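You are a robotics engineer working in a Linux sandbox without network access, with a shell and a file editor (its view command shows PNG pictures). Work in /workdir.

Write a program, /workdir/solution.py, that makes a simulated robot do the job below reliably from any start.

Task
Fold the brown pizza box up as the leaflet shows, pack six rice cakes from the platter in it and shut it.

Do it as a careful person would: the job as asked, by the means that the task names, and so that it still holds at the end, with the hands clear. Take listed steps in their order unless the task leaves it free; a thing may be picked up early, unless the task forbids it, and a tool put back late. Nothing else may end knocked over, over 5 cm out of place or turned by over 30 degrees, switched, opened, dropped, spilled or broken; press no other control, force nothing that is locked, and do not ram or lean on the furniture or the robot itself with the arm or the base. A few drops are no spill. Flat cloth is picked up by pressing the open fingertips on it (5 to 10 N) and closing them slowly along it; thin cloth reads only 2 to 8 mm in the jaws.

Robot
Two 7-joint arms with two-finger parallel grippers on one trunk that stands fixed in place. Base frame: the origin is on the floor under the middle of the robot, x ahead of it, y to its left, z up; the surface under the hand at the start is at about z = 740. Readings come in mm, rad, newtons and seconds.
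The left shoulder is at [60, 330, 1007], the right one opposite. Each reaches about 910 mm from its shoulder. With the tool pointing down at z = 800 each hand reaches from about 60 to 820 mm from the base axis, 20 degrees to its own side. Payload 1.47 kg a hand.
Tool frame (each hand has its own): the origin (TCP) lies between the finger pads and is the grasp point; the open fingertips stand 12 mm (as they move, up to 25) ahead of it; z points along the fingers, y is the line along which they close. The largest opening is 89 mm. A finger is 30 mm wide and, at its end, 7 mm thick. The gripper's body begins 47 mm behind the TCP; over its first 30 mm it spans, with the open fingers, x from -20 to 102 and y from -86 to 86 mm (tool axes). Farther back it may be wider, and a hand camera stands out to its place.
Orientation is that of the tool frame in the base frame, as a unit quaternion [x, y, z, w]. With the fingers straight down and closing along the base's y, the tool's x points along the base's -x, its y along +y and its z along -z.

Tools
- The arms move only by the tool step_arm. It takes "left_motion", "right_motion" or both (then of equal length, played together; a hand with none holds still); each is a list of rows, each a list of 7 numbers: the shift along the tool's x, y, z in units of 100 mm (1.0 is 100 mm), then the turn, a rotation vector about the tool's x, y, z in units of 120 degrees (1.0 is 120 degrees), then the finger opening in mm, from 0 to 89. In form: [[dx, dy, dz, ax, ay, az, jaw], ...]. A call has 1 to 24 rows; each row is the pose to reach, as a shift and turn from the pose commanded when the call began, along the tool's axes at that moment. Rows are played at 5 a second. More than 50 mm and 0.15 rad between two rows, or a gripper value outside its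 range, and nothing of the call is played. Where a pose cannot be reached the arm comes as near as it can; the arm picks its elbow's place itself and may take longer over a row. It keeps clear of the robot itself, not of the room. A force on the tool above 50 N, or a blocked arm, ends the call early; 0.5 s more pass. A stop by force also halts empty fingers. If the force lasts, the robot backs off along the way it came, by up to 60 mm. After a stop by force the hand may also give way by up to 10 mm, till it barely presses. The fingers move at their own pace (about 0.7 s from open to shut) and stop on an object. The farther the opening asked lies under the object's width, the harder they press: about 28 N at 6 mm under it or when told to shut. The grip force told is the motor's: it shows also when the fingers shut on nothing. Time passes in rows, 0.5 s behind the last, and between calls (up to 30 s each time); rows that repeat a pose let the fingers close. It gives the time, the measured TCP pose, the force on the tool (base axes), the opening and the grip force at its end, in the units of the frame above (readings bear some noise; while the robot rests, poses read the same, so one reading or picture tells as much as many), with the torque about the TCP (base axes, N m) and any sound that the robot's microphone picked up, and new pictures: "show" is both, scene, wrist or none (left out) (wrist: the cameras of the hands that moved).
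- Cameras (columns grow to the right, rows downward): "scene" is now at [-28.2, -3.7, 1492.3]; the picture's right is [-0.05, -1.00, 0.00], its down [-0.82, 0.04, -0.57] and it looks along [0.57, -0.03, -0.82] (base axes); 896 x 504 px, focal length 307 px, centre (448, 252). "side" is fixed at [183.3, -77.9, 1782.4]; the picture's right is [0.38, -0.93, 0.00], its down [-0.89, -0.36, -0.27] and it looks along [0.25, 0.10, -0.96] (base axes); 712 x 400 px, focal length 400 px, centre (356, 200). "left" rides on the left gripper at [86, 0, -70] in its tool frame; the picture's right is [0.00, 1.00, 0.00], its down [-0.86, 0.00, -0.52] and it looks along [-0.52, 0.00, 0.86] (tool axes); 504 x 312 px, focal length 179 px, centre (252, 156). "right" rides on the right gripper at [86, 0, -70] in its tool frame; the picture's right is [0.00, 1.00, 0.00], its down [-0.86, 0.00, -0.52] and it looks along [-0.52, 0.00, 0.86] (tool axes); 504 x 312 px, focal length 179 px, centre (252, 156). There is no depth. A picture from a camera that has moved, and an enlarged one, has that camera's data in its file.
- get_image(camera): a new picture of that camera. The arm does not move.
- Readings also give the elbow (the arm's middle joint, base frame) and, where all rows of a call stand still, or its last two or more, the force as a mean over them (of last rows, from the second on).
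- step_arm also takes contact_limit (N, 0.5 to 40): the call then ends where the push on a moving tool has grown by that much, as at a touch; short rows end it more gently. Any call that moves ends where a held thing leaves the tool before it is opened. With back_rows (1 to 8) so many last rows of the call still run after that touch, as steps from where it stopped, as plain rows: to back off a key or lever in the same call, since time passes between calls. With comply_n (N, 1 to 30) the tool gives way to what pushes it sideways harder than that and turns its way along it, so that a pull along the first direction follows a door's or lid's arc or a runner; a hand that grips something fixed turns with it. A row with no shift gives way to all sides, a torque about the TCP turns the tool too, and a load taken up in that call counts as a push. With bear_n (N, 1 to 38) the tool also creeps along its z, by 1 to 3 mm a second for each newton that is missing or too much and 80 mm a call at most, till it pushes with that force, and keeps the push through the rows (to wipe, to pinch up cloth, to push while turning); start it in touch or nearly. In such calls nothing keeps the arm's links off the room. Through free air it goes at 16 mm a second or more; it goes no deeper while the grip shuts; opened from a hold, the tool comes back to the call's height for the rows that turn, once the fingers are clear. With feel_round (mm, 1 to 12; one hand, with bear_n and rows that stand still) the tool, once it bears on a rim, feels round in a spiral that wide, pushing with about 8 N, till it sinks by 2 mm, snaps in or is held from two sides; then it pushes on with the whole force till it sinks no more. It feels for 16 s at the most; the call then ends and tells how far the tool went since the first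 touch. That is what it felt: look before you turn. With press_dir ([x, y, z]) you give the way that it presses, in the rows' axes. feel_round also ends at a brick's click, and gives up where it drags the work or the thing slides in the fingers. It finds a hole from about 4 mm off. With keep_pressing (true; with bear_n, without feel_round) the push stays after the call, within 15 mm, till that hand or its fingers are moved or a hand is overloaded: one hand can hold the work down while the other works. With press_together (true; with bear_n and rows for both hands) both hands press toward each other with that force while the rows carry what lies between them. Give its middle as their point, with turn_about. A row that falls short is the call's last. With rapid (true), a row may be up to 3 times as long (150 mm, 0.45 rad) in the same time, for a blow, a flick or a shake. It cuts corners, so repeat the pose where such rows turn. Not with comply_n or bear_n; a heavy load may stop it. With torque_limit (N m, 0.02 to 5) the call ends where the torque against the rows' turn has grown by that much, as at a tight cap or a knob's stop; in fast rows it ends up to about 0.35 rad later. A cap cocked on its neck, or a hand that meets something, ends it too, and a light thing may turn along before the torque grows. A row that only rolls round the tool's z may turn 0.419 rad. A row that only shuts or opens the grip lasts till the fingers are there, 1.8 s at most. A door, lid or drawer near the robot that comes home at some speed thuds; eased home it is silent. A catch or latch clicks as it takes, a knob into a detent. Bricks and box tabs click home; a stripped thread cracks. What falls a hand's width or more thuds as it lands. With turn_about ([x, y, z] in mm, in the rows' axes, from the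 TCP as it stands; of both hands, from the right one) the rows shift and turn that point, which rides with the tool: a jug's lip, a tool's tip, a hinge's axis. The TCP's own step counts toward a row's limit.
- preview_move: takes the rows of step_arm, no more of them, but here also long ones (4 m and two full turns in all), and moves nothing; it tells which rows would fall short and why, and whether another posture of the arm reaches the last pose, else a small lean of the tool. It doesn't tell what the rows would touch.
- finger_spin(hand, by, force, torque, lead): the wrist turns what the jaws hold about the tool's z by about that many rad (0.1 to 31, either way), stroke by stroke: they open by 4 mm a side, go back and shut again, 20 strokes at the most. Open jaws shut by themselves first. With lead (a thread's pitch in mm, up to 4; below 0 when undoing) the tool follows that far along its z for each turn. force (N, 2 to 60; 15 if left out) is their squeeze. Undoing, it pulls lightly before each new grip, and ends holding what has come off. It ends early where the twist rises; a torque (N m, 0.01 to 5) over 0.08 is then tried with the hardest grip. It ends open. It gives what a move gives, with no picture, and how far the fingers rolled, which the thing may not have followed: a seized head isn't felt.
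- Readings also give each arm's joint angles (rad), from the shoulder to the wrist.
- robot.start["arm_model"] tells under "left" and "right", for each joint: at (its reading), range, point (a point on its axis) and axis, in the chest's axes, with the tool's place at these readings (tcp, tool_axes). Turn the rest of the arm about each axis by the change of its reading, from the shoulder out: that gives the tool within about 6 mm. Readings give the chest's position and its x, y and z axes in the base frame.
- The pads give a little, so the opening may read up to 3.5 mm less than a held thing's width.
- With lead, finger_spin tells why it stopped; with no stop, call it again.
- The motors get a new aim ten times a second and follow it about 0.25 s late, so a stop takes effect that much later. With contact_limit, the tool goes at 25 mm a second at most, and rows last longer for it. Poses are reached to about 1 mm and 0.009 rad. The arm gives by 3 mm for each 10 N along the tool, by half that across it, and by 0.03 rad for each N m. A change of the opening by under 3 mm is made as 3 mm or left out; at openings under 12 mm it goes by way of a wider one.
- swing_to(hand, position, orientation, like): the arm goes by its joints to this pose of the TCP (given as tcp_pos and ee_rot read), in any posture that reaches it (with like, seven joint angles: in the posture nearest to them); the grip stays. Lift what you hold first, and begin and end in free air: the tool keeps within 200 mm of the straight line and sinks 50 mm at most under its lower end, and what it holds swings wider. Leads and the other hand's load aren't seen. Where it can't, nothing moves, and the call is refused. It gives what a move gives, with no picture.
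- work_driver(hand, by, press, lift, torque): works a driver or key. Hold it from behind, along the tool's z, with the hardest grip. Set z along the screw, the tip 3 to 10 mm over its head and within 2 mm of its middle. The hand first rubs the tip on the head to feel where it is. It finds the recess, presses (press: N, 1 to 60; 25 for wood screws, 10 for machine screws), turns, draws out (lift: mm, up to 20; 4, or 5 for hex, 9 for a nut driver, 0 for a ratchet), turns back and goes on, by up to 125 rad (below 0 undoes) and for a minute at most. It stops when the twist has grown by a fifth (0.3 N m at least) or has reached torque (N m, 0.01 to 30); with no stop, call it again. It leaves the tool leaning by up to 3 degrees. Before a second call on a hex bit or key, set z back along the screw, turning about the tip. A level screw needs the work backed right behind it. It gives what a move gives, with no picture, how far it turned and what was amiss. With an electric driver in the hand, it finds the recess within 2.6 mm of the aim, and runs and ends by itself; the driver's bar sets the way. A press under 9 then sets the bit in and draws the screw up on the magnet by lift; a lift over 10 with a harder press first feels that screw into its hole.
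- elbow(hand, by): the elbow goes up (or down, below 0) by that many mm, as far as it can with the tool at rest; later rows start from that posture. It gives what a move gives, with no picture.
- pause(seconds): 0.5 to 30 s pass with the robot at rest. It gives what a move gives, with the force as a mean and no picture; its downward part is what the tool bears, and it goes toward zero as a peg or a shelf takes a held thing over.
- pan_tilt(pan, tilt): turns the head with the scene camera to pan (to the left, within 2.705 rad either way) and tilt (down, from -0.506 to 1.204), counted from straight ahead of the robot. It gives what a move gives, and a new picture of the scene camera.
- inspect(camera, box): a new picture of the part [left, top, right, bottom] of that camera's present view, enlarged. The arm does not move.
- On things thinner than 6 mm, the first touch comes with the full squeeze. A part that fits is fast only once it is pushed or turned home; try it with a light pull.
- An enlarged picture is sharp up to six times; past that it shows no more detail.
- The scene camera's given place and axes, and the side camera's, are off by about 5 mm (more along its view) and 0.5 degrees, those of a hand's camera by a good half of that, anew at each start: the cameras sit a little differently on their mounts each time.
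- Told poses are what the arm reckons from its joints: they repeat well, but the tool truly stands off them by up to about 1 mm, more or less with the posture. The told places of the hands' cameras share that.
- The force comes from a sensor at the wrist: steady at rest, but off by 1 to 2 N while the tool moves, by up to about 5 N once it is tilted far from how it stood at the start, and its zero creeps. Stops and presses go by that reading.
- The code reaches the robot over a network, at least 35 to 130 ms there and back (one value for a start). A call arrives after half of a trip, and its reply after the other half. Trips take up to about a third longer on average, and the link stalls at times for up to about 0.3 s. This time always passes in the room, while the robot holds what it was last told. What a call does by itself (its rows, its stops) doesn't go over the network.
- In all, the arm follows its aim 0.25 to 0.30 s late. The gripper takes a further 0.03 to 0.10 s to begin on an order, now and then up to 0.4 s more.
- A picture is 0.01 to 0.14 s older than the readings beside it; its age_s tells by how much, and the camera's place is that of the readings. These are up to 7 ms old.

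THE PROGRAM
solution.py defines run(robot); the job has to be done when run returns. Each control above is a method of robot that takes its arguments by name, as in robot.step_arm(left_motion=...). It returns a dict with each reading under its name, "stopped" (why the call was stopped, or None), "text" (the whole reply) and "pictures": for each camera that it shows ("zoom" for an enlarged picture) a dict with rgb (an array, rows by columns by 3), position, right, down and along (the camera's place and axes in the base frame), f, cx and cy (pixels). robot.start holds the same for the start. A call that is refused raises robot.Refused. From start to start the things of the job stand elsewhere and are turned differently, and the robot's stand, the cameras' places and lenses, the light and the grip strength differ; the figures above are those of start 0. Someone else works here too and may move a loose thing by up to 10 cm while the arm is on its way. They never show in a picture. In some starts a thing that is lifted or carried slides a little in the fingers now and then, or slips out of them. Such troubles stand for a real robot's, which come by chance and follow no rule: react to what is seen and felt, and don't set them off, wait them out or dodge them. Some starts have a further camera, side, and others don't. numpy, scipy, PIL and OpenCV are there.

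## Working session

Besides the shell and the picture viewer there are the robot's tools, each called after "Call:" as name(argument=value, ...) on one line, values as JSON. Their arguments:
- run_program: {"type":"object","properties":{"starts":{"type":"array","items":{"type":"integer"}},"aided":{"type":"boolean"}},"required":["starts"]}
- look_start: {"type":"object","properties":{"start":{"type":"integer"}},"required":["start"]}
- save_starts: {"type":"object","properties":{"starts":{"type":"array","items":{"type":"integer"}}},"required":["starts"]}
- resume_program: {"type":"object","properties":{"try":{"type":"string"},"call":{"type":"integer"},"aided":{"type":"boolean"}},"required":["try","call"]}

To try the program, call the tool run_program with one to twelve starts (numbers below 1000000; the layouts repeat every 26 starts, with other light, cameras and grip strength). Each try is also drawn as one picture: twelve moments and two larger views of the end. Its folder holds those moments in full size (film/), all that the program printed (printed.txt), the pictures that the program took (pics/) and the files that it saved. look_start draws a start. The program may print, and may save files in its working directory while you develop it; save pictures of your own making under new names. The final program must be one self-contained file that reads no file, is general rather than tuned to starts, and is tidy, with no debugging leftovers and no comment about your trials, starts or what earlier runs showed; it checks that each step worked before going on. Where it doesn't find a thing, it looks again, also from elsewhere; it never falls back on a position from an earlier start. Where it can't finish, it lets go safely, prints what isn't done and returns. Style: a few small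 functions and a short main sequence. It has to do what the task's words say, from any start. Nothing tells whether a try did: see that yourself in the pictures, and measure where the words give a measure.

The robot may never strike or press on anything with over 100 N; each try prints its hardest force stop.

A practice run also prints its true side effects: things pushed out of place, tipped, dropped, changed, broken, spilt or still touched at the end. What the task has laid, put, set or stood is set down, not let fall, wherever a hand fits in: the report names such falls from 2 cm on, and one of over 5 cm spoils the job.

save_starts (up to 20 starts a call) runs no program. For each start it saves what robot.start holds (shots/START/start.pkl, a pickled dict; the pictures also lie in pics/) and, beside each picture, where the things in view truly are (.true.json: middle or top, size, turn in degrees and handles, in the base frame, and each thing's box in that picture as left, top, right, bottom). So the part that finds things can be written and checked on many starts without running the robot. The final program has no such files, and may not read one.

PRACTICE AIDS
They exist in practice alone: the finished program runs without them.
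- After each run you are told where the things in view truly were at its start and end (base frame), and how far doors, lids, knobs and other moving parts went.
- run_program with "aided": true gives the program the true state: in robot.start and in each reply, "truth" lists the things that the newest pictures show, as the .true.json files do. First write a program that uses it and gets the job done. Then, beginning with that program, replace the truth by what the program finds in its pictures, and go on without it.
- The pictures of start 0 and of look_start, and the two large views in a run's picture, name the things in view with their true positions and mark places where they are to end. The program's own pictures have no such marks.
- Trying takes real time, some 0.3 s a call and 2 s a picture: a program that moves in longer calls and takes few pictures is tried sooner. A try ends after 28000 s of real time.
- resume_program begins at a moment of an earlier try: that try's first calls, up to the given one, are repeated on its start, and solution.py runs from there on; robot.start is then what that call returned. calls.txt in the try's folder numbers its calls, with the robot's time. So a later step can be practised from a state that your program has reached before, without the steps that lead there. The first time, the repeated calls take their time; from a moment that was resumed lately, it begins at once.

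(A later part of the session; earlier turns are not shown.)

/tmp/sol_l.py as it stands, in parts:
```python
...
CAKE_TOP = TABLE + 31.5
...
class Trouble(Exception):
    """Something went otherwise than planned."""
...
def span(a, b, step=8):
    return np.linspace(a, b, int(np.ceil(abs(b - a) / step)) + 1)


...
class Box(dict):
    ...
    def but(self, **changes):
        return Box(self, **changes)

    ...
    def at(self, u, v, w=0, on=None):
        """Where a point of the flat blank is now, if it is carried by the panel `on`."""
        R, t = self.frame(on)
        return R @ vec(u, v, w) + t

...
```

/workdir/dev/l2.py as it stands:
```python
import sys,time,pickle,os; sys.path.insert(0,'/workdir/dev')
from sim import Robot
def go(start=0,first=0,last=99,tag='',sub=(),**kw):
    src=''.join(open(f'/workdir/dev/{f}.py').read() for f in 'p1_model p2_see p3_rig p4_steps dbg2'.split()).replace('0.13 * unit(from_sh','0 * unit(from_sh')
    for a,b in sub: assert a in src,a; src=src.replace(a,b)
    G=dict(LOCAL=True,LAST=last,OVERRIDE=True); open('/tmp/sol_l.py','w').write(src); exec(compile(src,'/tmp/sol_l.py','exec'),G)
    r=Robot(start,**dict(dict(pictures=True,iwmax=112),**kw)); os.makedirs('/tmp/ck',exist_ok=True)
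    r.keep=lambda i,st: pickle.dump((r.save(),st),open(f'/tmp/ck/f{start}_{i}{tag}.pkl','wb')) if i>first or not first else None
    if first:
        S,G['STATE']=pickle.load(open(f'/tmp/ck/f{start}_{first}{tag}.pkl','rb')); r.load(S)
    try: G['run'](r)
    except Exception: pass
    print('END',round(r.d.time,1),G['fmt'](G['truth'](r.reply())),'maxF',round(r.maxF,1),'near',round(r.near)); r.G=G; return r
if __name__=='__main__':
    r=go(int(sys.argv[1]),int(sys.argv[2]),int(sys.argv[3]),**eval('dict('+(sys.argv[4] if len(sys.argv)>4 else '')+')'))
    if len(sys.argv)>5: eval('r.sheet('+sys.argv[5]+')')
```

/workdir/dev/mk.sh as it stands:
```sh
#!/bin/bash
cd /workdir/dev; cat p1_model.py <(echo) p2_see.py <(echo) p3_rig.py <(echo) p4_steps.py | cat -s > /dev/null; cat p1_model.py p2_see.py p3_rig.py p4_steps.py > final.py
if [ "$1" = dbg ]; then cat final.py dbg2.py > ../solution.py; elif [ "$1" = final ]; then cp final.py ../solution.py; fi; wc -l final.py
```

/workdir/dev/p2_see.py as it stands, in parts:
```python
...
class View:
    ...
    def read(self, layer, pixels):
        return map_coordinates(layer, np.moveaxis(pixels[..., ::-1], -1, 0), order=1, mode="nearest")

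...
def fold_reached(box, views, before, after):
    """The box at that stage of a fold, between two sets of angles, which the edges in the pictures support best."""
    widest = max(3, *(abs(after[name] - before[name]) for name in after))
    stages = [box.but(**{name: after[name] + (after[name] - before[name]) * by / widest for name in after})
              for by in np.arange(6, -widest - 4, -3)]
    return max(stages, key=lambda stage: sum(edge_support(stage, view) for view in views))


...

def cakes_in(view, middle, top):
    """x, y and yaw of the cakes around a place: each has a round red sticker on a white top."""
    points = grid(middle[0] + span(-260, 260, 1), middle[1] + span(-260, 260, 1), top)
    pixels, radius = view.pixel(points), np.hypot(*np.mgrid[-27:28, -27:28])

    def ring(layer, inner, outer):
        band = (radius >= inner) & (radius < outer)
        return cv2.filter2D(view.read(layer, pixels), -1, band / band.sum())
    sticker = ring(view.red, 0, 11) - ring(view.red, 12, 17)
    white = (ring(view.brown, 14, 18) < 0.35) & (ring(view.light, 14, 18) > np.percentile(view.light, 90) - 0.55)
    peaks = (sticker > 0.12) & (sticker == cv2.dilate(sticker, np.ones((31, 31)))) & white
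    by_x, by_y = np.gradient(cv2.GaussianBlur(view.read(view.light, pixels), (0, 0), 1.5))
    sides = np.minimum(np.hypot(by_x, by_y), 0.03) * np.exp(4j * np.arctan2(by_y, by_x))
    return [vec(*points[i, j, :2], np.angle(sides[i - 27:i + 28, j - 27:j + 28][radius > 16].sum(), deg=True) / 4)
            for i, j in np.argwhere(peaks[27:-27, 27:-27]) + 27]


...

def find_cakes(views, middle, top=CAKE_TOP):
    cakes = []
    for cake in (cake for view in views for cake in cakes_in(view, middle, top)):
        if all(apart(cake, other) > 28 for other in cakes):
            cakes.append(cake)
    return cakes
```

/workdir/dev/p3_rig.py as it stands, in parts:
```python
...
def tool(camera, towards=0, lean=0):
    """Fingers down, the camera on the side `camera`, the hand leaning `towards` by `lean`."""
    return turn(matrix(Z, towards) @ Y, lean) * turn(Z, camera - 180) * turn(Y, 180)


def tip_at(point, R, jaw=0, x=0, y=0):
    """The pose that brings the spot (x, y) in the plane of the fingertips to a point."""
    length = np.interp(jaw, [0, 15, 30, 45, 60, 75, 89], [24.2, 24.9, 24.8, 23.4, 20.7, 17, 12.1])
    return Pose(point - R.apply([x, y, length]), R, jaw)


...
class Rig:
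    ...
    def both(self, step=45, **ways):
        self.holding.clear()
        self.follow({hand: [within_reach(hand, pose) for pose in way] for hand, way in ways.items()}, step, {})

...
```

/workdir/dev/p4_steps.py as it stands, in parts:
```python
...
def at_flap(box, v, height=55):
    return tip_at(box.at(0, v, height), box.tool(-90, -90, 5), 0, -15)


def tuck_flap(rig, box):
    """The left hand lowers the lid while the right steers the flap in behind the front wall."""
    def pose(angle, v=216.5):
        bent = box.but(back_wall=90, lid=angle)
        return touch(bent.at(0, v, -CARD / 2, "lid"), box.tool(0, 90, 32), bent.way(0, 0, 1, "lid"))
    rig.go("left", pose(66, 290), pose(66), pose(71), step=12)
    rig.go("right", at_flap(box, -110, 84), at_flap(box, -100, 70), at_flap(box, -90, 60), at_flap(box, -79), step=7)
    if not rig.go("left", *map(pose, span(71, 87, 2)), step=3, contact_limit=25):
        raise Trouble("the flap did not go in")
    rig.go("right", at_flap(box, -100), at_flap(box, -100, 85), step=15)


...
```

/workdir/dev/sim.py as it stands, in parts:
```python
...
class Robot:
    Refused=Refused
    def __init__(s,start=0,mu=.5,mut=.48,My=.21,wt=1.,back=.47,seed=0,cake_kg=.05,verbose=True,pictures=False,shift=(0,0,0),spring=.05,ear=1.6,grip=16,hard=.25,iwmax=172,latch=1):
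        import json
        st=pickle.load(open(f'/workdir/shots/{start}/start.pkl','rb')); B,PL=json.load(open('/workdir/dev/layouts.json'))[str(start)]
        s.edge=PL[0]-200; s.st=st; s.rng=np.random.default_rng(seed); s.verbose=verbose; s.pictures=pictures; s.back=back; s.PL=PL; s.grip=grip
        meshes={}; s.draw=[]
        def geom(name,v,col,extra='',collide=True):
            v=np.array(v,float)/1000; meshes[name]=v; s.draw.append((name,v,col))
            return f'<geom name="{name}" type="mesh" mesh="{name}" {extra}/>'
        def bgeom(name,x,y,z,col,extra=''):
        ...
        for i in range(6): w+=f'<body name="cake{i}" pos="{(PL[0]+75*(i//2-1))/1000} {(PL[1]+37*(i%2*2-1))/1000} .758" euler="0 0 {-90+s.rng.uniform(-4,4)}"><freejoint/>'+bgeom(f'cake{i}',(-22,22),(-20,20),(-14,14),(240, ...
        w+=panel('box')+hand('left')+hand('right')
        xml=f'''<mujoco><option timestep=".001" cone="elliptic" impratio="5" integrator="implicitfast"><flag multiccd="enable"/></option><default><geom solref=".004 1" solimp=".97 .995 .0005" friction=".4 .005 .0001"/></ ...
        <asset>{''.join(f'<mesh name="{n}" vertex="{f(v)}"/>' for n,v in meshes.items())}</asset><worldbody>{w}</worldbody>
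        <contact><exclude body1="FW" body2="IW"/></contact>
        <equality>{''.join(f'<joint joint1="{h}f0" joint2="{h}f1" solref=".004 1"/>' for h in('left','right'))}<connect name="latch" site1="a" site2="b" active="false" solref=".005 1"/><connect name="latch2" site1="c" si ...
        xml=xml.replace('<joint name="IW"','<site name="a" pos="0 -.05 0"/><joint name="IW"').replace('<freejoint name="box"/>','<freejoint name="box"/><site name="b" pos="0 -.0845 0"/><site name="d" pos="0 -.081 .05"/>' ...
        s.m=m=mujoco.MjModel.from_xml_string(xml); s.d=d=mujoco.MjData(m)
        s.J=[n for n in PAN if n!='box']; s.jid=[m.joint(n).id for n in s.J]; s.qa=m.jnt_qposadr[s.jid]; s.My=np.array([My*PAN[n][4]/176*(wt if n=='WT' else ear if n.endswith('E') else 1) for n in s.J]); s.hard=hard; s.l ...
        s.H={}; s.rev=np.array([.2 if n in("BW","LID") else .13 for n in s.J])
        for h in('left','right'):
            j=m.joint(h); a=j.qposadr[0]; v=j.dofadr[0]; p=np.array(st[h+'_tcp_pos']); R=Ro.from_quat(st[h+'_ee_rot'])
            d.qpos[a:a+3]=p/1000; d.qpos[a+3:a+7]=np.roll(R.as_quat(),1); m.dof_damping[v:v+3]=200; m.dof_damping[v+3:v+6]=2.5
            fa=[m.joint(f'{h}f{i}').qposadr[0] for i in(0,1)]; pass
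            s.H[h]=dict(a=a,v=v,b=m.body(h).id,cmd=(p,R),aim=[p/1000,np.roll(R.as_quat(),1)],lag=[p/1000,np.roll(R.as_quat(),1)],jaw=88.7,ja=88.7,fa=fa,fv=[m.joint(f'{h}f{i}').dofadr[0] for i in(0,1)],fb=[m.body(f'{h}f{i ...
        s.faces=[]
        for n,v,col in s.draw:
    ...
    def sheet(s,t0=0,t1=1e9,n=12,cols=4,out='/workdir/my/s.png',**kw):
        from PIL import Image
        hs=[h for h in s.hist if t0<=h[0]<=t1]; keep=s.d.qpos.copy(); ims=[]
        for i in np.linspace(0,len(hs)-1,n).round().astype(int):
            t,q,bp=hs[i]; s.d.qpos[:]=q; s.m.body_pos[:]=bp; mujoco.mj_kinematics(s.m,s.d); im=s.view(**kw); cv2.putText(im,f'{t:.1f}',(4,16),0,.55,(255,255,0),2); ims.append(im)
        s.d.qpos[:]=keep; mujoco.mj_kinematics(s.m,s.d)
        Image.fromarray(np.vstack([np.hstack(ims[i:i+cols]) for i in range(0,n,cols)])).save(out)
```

```bash
cd /workdir/dev; export OMP_NUM_THREADS=1; grep -v "cakes #\|grip \|set T" /tmp/l0.txt | cut -c1-170 | tail -62 | grep -v "bear"; cat > /tmp/t.py <<'EOF'
import sys; sys.path.insert(0,'/workdir/dev')
from l2 import *
import l2, shutil
r=go(1,18,19,tag='',sub=[('for _ in range(3):\n        try','for _ in range(1):\n        try')])
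r.sheet(r.hist[-1][0]-36,r.hist[-1][0]-10,n=16,az=180,el=8,dist=800,size=(400,300))
EOF
python /tmp/t.py | tail -8 | cut -c1-200
```

```text
    bring x=344 yaw=0.0
  look #99 t=154.1 cpu=0.7 x=345 y=116 yaw=0.3 sh [0.97 0.94 0.95]  | err [-0.1 -0.1 -0. ] | true 
  look #103 t=157.6 cpu=0.6 x=345 y=116 yaw=0.3 sh [0.72 0.76]  | err [ 0.1 -0.7 -0. ] | true 
  look #110 t=168.2 cpu=2.0 x=351 y=116 yaw=3.6 FW=43 sh [0.74 0.78]  | err [-0.2 -0.8 -0.1] | true FW=43
== 10 crease the front wall's top #110 t=168.2
  [sim 173.3] right fingers curl [0, 12]
  [sim 176.2] right fingers curl [0, 11]
  [sim 177.0] right fingers curl [0, 12]
  look #116 t=178.6 cpu=1.8 x=351 y=116 yaw=3.7 WT=45 FW=38 sh [0.88 0.69]  | err [-0.4 -0.9 -0. ] | true FW=39 WT=41
== 11 roll the inner wall in #116 t=178.6
  [sim 186.7] hands 11 mm apart: leftt1 rightp0
  [sim 193.4] hands 0 mm apart: leftt1 rightc0
  [sim 195.7] hands 10 mm apart: leftc1 rightt0
   #124 t=197.2 None ['sound: click']
  look #131 t=203.5 cpu=3.8 x=351 y=118 yaw=3.6 FW=89 WT=81 IW=94 sh [0.99 1.   1.  ]  | err [-0.5 -0.3 -0.1] | true Nwall=88 Fwall=88 FW=89 WT=88 IW=91
== 12 seat its tabs #131 t=203.5
== 13 raise the back wall and the lid #131 t=203.5
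    bring x=341 y=-4 yaw=2.0
  look #138 t=211.2 cpu=0.8 x=341 y=-3 yaw=1.9 sh [1.   0.99 0.99]  | err [-0.4  0.  -0.1] | true Nwall=88 Fwall=88 WT=88
  look #142 t=214.9 cpu=0.7 x=341 y=-3 yaw=1.9 sh [0.85 0.83]  | err [-0.4  0.3 -0.1] | true Nwall=88 Fwall=88 WT=88
  look #149 t=227.8 cpu=1.7 x=341 y=-3 yaw=2.0 BW=38 sh [0.67 0.84]  | err [-0.5 -0.2  0. ] | true Nwall=88 Fwall=88 WT=88 BW=33
== 14 start the far wing #149 t=227.8
  [sim 233.4] leftpalm touches FL 1.9 N
  [sim 234.1] leftpalm touches FL 1.7 N
  look #156 t=238.6 cpu=1.9 x=340 y=-3 yaw=2.4 Fwing=38 sh [0.69 0.85]  | err [-0.3 -0.4  0. ] | true Nwall=88 Fwall=88 WT=88 Fwing=39
== 15 fold the far wing #156 t=238.6
  look #161 t=244.5 cpu=0.6 x=341 y=-2 yaw=2.5 sh [0.65 0.81]  | err [0.5 0.  0.1] | true Nwall=88 Fwall=88 WT=88 BW=22
  look #168 t=256.1 cpu=2.1 x=341 y=-3 yaw=2.9 Fwing=91 sh [0.65 0.82]  | err [ 0.5 -0.5  0.1] | true Nwall=88 Fwall=88 WT=88 BW=22 Fwing=93
== 16 fold the near wing #168 t=256.1
  look #176 t=268.8 cpu=2.5 x=342 y=-3 yaw=2.7 Nwing=93 sh [0.62 0.81]  | err [0.7 0.2 0.1] | true Nwall=88 Fwall=88 WT=88 BW=22 Nwing=94
== 17 fold the flap #176 t=268.8
  look #184 t=279.3 cpu=2.0 x=342 y=-5 yaw=2.7 flap=53 sh [0.57 0.82]  | err [ 0.3 -0.4  0. ] | true Nwall=88 Fwall=88 WT=88 BW=22 flap=54
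  look #189 t=283.9 cpu=0.9 x=342 y=-6 yaw=2.7 sh [0.97 0.99 0.98]  | err [-0.2 -1.1 -0. ] | true Nwall=88 Fwall=88 WT=88
    bring x=399 yaw=0.0
  look #196 t=290.7 cpu=0.8 x=398 y=-6 yaw=0.3 sh [0.98 1.   0.95]  | err [-0.1 -0.9 -0. ] | true Nwall=88 Fwall=88 WT=88
  look #284 t=377.1 cpu=1.0 x=398 y=-6 yaw=0.3 sh [0.98 0.99 0.96]  | err [-0.3 -0.8 -0. ] | true Nwall=88 Fwall=88 WT=88
== 19 shut the lid #286 t=377.3
   #296 t=401.5 contact 
  LET GO Traceback (most recent call last):   File "/tmp/sol_l.py", line 1013, in step     action(rig, box, *arguments)     ~~~~~~^^^^^^^^^^^^^^^^^^^^^^   File "/tmp/sol_
  [sim 403.7] rightbb touches FL 0.3 N
  [sim 405.0] rightbb touches FL 0.3 N
  look #303 t=409.1 cpu=3.0 x=398 y=5 yaw=0.2 lid=37 BW=15 sh [0.99 0.99 0.99]  | err [-0.3 -0.8 -0.1] | true Nwall=88 Fwall=88 WT=88 BW=16 lid=36
  FAILED CHECK shut the lid
== 19 shut the lid #303 t=409.1
   #313 t=431.9 contact 
  LET GO Traceback (most recent call last):   File "/tmp/sol_l.py", line 1013, in step     action(rig, box, *arguments)     ~~~~~~^^^^^^^^^^^^^^^^^^^^^^   File "/tmp/sol_
  look #320 t=439.6 cpu=3.5 x=398 y=5 yaw=0.3 lid=55 BW=35 sh [0.96 0.96 1.  ]  | err [-0.4 -0.9  0. ] | true Nwall=88 Fwall=88 WT=89 BW=38 lid=52
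  FAILED CHECK shut the lid
== 19 shut the lid #320 t=439.6
  look #341 t=478.4 cpu=2.9 x=398 yaw=0.4 lid=96 BW=94 sh [0.69 0.8  0.76]  | err [-0.3 -1.5  0.1] | true Nwall=88 Fwall=88 WT=89 BW=12 lid=28 Nwing=102 Fwing=102
  OVERRIDE lid
  FAILED CHECK shut the lid
  LET GO NoneType: None 
Not done: shut the lid
END 483.0 calls 345
END 483.0 x=398 yaw=0.3 Nwall=88 Fwall=88 NFE=89 FFE=89 NBE=98 FBE=98 FW=89 WT=89 IW=91 BW=12 lid=28 Nwing=102 Fwing=102 flap=54 maxF 40.8 near 0
  LET GO Traceback (most recent call last):   File "/tmp/sol_l.py", line 1013, in step     action(rig, box, *arguments)     ~~~~~~^^^^^^^^^^^^^^^^^^^^^^   File "/tmp/sol_l.py", line 983, in shut     t
  [sim 387.2] rightbb touches FL 0.3 N
  look #291 t=392.7 cpu=3.5 x=497 y=6 yaw=0.4 lid=36 BW=15 sh [1. 1. 1.]  | err [-0.5 -0.4  0.1] | true Nwall=88 Fwall=88 WT=88 BW=16 lid=36
  FAILED CHECK shut the lid
  LET GO NoneType: None 
GAVE UP shut the lid
END 397.3 calls 295
END 397.3 x=498 y=6 yaw=0.3 Nwall=88 Fwall=88 NFE=89 FFE=89 NBE=92 FBE=91 FW=89 WT=88 IW=91 BW=16 lid=36 Nwing=93 Fwing=93 flap=54 maxF 29.6 near 30
```

View /workdir/my/s.png

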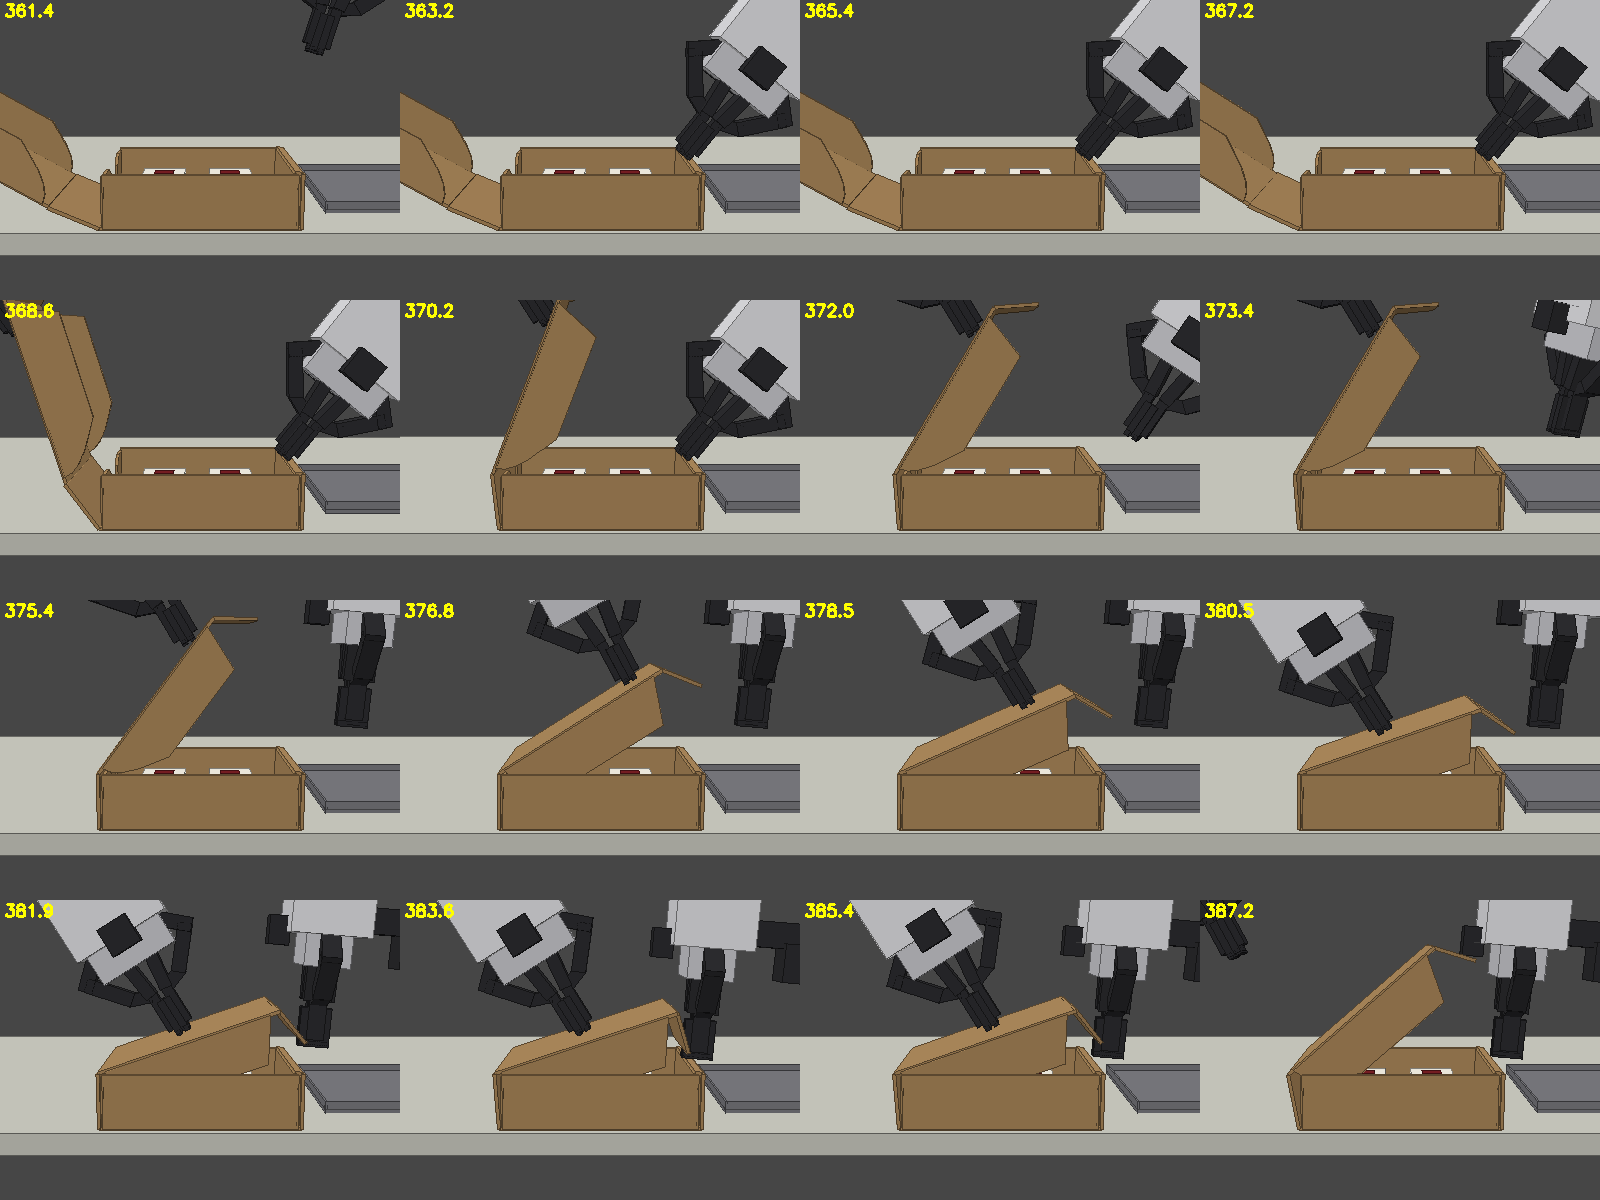

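```bash
cd /workdir; for d in runs/025_*; do echo $d; grep -A40 "== 19" $d/log.txt | grep -E "^   (up|slid|low|flap|in|free|home|later) |^(low|flap|in) [lr]" | sed -E 's/nS=.*(BW=|LID=)/\1/; s/t=[0-9.]*:?//' | cut -c1-90 | head -13 | tr '\n' ';' | sed 's/w=[-0-9.]* g=[0-9.]*//g; s/e=\[[^]]*\]//g; s/  */ /g'; echo; done 2>&1 | cut -c1-700
```

```text
runs/025_start0

runs/025_start10

runs/025_start12

runs/025_start14

runs/025_start28

runs/025_start37

runs/025_start42

runs/025_start43

runs/025_start51

runs/025_start7

runs/025_start8

runs/025_start9
```

```bash
cd /workdir; for d in runs/025_*; do echo -n "$d: "; grep -A60 "== .* shut" $d/log.txt | grep -E "^   (up|slid|low|flap|in|free|home) |^(low|flap|in) [lr]" | sed -E 's/nS=.* FW=[0-9]*//; s/t=[0-9.]*:?//; s/(nS|fS|nFE|fFE|nBE|fBE|WT|IW|nW|fW|x|yaw|FW)=[-0-9.]*//g; s/w=[-0-9.]* g=[0-9.]*//g; s/e=\[[^]]*\]//g' | head -13 | tr '\n' ';' | sed 's/  */ /g'; echo; done 2>&1 | cut -c1-480
```

```text
runs/025_start0: 
runs/025_start10: 
runs/025_start12: 
runs/025_start14: 
runs/025_start28: 
runs/025_start37: 
runs/025_start42: 
runs/025_start43: 
runs/025_start51: 
runs/025_start7: 
runs/025_start8: 
runs/025_start9: 
```

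```bash
cd /workdir; tail -32 runs/025_start0/log.txt | cut -c1-200
```

```text
set r t=377.9 e=[ 0.5 -0.4  0. ] F=[-0.5  0.1 -0.4] w=42.3 g=6.0 
   cake t=381.9: x=400 y=-5 yaw=0.0 FL=63 nW=94 LID=-2 fFE=90 fW=93 WT=82 FW=90
grip r t=385.7 e=[ 0.  -0.2  0.3] F=[-0.4  0.3  0. ] w=42.8 g=4.0 
carried r t=388.1 e=[-0.5  0.3 -0.3] F=[-0.2 -0.4 -0.6] w=42.8 g=4.0 
   cake t=388.1: x=400 y=-5 yaw=0.0 FL=63 WT=82 fS=89 fFE=90 IW=97 FW=90 fBE=92 nFE=90
set r t=389.8 e=[ 0.5 -0.1 -0.1] F=[ 0.2  0.2 -0.3] w=42.8 g=4.3 
[([351.0, 32.0, 757.0], -90.0), ([351.0, -38.0, 757.0], -90.0), ([400.0, 33.0, 757.0], -90.0), ([400.0, -38.0, 757.0], -90.0), ([449.0, 32.0, 757.0], -90.0), ([450.0, -38.0, 757.0], -90.0)]
   == 18 pack t=393.4: x=400 y=-5 yaw=0.0 FL=63 WT=82 FW=90 fFE=90 IW=97 nFE=90 fS=89 nW=94
press right [-3.4  0.2 19.2]
   up t=403.1: x=400 y=-5 yaw=0.0 WT=86 FW=90 IW=93 FL=64 nFE=90 LID=24 fFE=90 fW=93
up l t=403.1 e=[1.1 0.6 0.6] F=[-0.1  1.1  0.4] w=0.0 g=22.7 
   slid t=411.5: x=400 y=-9 yaw=0.0 LID=35 WT=86 fW=93 nW=94 FW=89 IW=93 BW=87 FL=64
slid l t=411.5 e=[ 0.9 -0.4  0.2] F=[0.1 0.7 0.1] w=0.0 g=23.0 
   low t=414.4: x=401 y=-14 yaw=0.0 LID=67 FL=64 WT=86 BW=91 nW=94 fW=93 FW=89 IW=93
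low l t=414.4 e=[ 0.5 -0.3  0.2] F=[0.2 0.4 1.4] w=0.0 g=23.3 
   flap t=417.6: x=401 y=-14 yaw=0.0 FL=107 WT=86 LID=71 IW=93 FW=89 nFE=90 fFE=90 BW=88
flap l t=417.6 e=[0.5 0.1 0. ] F=[0.1 1.2 0.9] w=0.0 g=23.1 
flap r t=417.6 e=[-0.4  0.2  0.3] F=[-0.1 -2.   0.4] w=0.0 g=22.1 
   in t=420.1: x=401 y=-14 yaw=0.0 FL=106 WT=86 LID=81 IW=93 FW=89 nFE=90 fFE=90 BW=88
in l t=420.1 e=[0.6 1.2 6.6] F=[-5.7  9.7 19.2] w=0.0 g=23.0 
in r t=420.1 e=[-1.2 -4.4 -2.2] F=[ 0.2 -8.3  0.1] w=0.0 g=22.3 
   free t=422.3: x=401 y=-14 yaw=0.0 LID=87 WT=86 FL=92 BW=88 IW=93 FW=89 nW=94 fW=93
free l t=422.3 e=[ 0.9 -0.2  0.4] F=[0.8 0.2 1.6] w=0.0 g=22.8 
free r t=422.3 e=[-0.1 -0.4  0.6] F=[-0.6 -0.1 -0.1] w=0.0 g=22.5 
   home t=430.1: x=401 y=-14 yaw=0.0 WT=86 FL=86 IW=93 FW=90 LID=93 nFE=90 fFE=90 BW=88
home l t=430.1 e=[ 0.5 -0.4  0.4] F=[ 0.3 -0.1 -0.1] w=0.0 g=22.5 
home r t=430.1 e=[0.5 1.2 4.1] F=[-2.6 -1.1  9. ] w=0.0 g=22.3 
   off t=431.6: x=401 y=-14 yaw=0.0 WT=86 LID=93 FL=86 IW=93 FW=90 BW=88 nFE=90 fFE=90
   later t=438.3: x=401 y=-14 yaw=0.0 WT=86 FW=90 fFE=90 IW=93 FL=86 nFE=90 BW=88
   later t=449.1: x=401 y=-14 yaw=0.0 WT=86 FW=90 fFE=90 IW=93 FL=86 nFE=90 BW=88
   later t=469.9: x=401 y=-14 yaw=0.0 WT=86 FW=90 fFE=90 IW=93 FL=86 nFE=90 BW=88
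   == 19 shut t=469.9: x=401 y=-14 yaw=0.0 WT=86 FW=90 fFE=90 IW=93 FL=86 nFE=90 BW=88
```

```bash
cd /workdir; for d in runs/02[45]_*; do echo -n "${d:5}: "; tail -45 $d/log.txt | grep -E "^   (up|low|flap|in) t|^(flap|in) r|^in l" | sed -E 's/t=[0-9.]*:?//; s/ (nS|fS|nFE|fFE|nBE|fBE|WT|IW|nW|fW|x|yaw|FW|BW)=[-0-9.]*//g; s/w=[-0-9.]* g=[0-9.]*//g; s/e=\[[^]]*\]//g' | tr '\n' ';' | sed 's/  */ /g'; echo; done 2>&1 | cut -c1-260
```

```text
024_start0: 
024_start1:  up y=-6 FL=103 LID=8;
024_start11:  up y=-30 FL=96 LID=8;
024_start13:  up y=-5 FL=103 LID=8;
024_start16:  up y=-29 FL=103 LID=8;
024_start17:  up y=-29 FL=103 LID=8;
024_start2: 
024_start24:  up y=-30 FL=96 LID=8;
024_start25:  up y=-29 FL=103 LID=8;
024_start4:  up y=-6 FL=96 LID=8;
024_start6:  up y=-6 FL=103 LID=8;
024_start7: 
025_start0:  up y=-5 FL=64 LID=24; low y=-14 LID=67 FL=64; flap y=-14 FL=107 LID=71;flap r F=[-0.1 -2. 0.4] ; in y=-14 FL=106 LID=81;in l F=[-5.7 9.7 19.2] ;in r F=[ 0.2 -8.3 0.1] ;
025_start10:  up y=-7 FL=51 LID=24; low y=-35 LID=58 FL=51; flap y=-35 LID=62 FL=115;flap r F=[-0.7 -6.1 1.2] ;
025_start12:  up y=-7 FL=50 LID=24; low y=-14 LID=68 FL=50; flap y=-13 FL=103 LID=75;flap r F=[ 0.4 -1.8 0.9] ; in y=-13 FL=104 LID=84;in l F=[-3.8 2.7 9.5] ;in r F=[ 0.7 -5. 0.1] ;
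025_start14:  up y=-6 FL=55 LID=25; low y=-10 LID=69 FL=55; flap y=-10 FL=98 LID=75;flap r F=[ 1. -1.9 0.8] ; in y=-10 LID=86 FL=101;in l F=[-2.2 2.2 7. ] ;in r F=[-0.1 -3.9 0.6] ;
025_start28:  up y=-8 FL=63 LID=25; low y=-12 LID=69 FL=63; flap y=-12 FL=103 LID=70;flap r F=[-0.9 -1.6 0.7] ; in y=-12 FL=104 LID=82;in l F=[-3.7 3.9 9.3] ;in r F=[-0.2 -4.5 -0.1] ;
025_start37:  up y=-29 FL=58 LID=25; low y=-47 LID=64 FL=58; flap y=-46 FL=114 LID=72;flap r F=[ 0.1 -2.4 0.2] ; in y=-46 FL=127 LID=76;in l F=[-11. 9.9 30.1] ;in r F=[ 0.9 -6.5 -0.3] ;
025_start42:  up y=-30 FL=51 LID=24; low y=-36 LID=68 FL=51; flap y=-35 FL=101 LID=75;flap r F=[ 0.7 -1.5 0.6] ; in y=-34 FL=103 LID=85;in l F=[-2.7 3.6 12.1] ;in r F=[ 0.6 -6.7 0.2] ;
025_start43:  up y=-31 FL=51 LID=25; low y=-37 LID=67 FL=51; flap y=-35 FL=96 LID=74;flap r F=[ 0.9 -2.4 -0.2] ; in y=-35 LID=86 FL=98;in l F=[-1.7 1.4 6.9] ;in r F=[ 0.5 -3.9 -0.2] ;
025_start51:  up y=-31 FL=55 LID=24; low y=-36 LID=69 FL=54; flap y=-35 FL=100 LID=75;flap r F=[-0.7 -2.3 0.7] ; in y=-35 FL=103 LID=85;in l F=[-2.5 1.9 7.8] ;in r F=[-0.2 -4.3 -0.1] ;
025_start7:  up y=-5 FL=58 LID=25; low y=-31 LID=60 FL=58; flap y=-30 FL=116 LID=68;flap r F=[-0.5 -7.7 3.1] ; in y=-30 FL=119 LID=67;in l F=[-14.1 16.7 41.4] ;in r F=[ 1.5 -10.5 1.5] ;
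025_start8:  up y=-7 FL=55 LID=25; low y=-12 LID=68 FL=55; flap y=-12 FL=100 LID=75;flap r F=[-0.3 -1.7 0. ] ; in y=-12 LID=86 FL=102;in l F=[-3.7 2.8 8.5] ;in r F=[ 0.3 -4.1 -3.5] ;
025_start9: 
```

```bash
cd /workdir/dev; python - <<'EOF'
import re
def sub(f,a,b):
    s=open(f).read(); assert a in s,a; open(f,'w').write(s.replace(a,b))
sub('p4_steps.py','''    return tip_at(box.at(0, v, height), box.tool(-90, -90, 5), 0, -15)''','''    return tip_at(box.at(0, v, height), box.tool(-90, -90, 12), 0, -15)''')
sub('p4_steps.py','''at_flap(box, -90, 60), at_flap(box, -79), step=7)
    if not rig.go("left", *map(pose, span(71, 87, 2)), step=3, contact_limit=25):
        raise Trouble("the flap did not go in")
    rig.go("right", at_flap(box, -100), at_flap(box, -100, 85), step=15)
''','''at_flap(box, -90, 60), at_flap(box, -75), step=7)
    if not rig.go("left", *map(pose, span(71, 81, 2)), step=3, contact_limit=14):
        raise Trouble("the flap did not go in")
    rig.both(right=[at_flap(box, -100), at_flap(box, -100, 85)], left=map(pose, span(81, 87, 2)), step=10)
''')
sub('p2_see.py','''    widest = max(3, *(abs(after[name] - before[name]) for name in after))
    stages = [box.but(**{name: after[name] + (after[name] - before[name]) * by / widest for name in after})
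              for by in np.arange(6, -widest - 4, -3)]
''','''    first = next(iter(after))
    rates = {name: (after[name] - before[name]) / max(10, after[first] - before[first]) for name in after} | {first: 1}
    stages = [box.but(**{name: after[name] + rates[name] * by for name in after})
              for by in np.arange(6, min(0, before[first]) - after[first] - 4, -3)]
''')
sub('p2_see.py','''def find_cakes(views, middle, top=CAKE_TOP):
    cakes = []
    for cake in (cake for view in views for cake in cakes_in(view, middle, top)):''','''def find_cakes(views, middle):
    cakes = []
    for cake in (cake for view in views for cake in cakes_in(view, middle)):''')
sub('p2_see.py','def cakes_in(view, middle, top):','def cakes_in(view, middle):')
sub('p2_see.py','span(-260, 260, 1), top)','span(-260, 260, 1), CAKE_TOP)')
sub('sim.py',"(wt if n=='WT' else ear if n.endswith('E') else 1)","(wt if n=='WT' else fl if n=='FL' else ear if n.endswith('E') else 1)")
sub('sim.py',"iwmax=172,latch=1)","iwmax=172,latch=1,fl=.5)")
EOF
export OMP_NUM_THREADS=1; (python l2.py 0 18 99 fl=1 > /tmp/l0.txt 2>&1 &) ; python l2.py 1 18 99 "" "r.hist[-1][0]-20,r.hist[-1][0]-4,n=12,az=180,el=8,dist=700,size=(400,300)" 2>&1 | cut -c1-200 | sed -n '/== 19/,$p'; sleep 20;  sed -n '/== 19/,$p' /tmp/l0.txt | cut -c1-200
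```

```text
== 19 shut the lid #274 t=360.7
    bear right [ 0.  -0.3 20.5]
  look #295 t=401.5 cpu=4.1 x=497 y=-4 yaw=0.3 lid=92 BW=90 sh [1.   0.91 0.99]  | err [-0.5  1.7 -0. ] | true Nwall=88 Fwall=88 WT=88 BW=88 lid=91 flap=88
END 401.5 calls 295
END 401.5 x=498 y=-6 yaw=0.3 Nwall=88 Fwall=88 NFE=89 FFE=89 NBE=89 FBE=89 FW=89 WT=88 IW=91 BW=88 lid=91 Nwing=92 Fwing=93 flap=88 maxF 26.1 near 27
== 19 shut the lid #286 t=377.3
    bear right [ 0.  -0.3 20.6]
   #296 t=401.1 contact 
  LET GO Traceback (most recent call last):   File "/tmp/sol_l.py", line 1014, in step     action(rig, box, *arguments)     ~~~~~~^^^^^^^^^^^^^^^^^^^^^^   File "/tmp/sol_l.py", line 984, in shut     t
  [sim 401.7] rightl0 touches FL 0.6 N
  [sim 401.7] rightl1 touches FL 0.6 N
  [sim 402.5] rightl0 touches FL 0.7 N
  [sim 402.5] rightl1 touches FL 0.7 N
  look #303 t=408.7 cpu=4.3 x=398 yaw=0.2 BW=18 sh [0.9  0.94 0.87]  | err [-0.3 -1.1 -0.1] | true Nwall=88 Fwall=88 WT=88 BW=6 lid=15
  OVERRIDE lid
  FAILED CHECK shut the lid
== 19 shut the lid #303 t=408.7
    bear right [-0.  -0.3 20.9]
  [sim 414.8] lefto1 touches FL 2.1 N
  [sim 414.8] lefte1 touches FL 1.5 N
   #313 t=432.6 contact 
  LET GO Traceback (most recent call last):   File "/tmp/sol_l.py", line 1014, in step     action(rig, box, *arguments)     ~~~~~~^^^^^^^^^^^^^^^^^^^^^^   File "/tmp/sol_l.py", line 984, in shut     t
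  look #320 t=440.3 cpu=3.3 x=398 y=12 yaw=0.2 lid=45 BW=45 sh [0.95 0.98 1.  ]  | err [-0.4 -1.1  0. ] | true Nwall=88 Fwall=88 WT=89 BW=47 lid=42
  FAILED CHECK shut the lid
== 19 shut the lid #320 t=440.3
    bear right [ 0.  -0.3 20.4]
   #327 t=454.5 force on left 
  LET GO le "/tmp/sol_l.py", line 962, in swing_lid_over     rig.go("left", *map(pose, span(max(first, 120), 156, 6)), step=14)     ~~~~~~^^^^^^^^^^^^^^^^^^^^^^^^^^^^^^^^^^^^^^^^^^^^^^^^^^^^^^^^^^^^  
```

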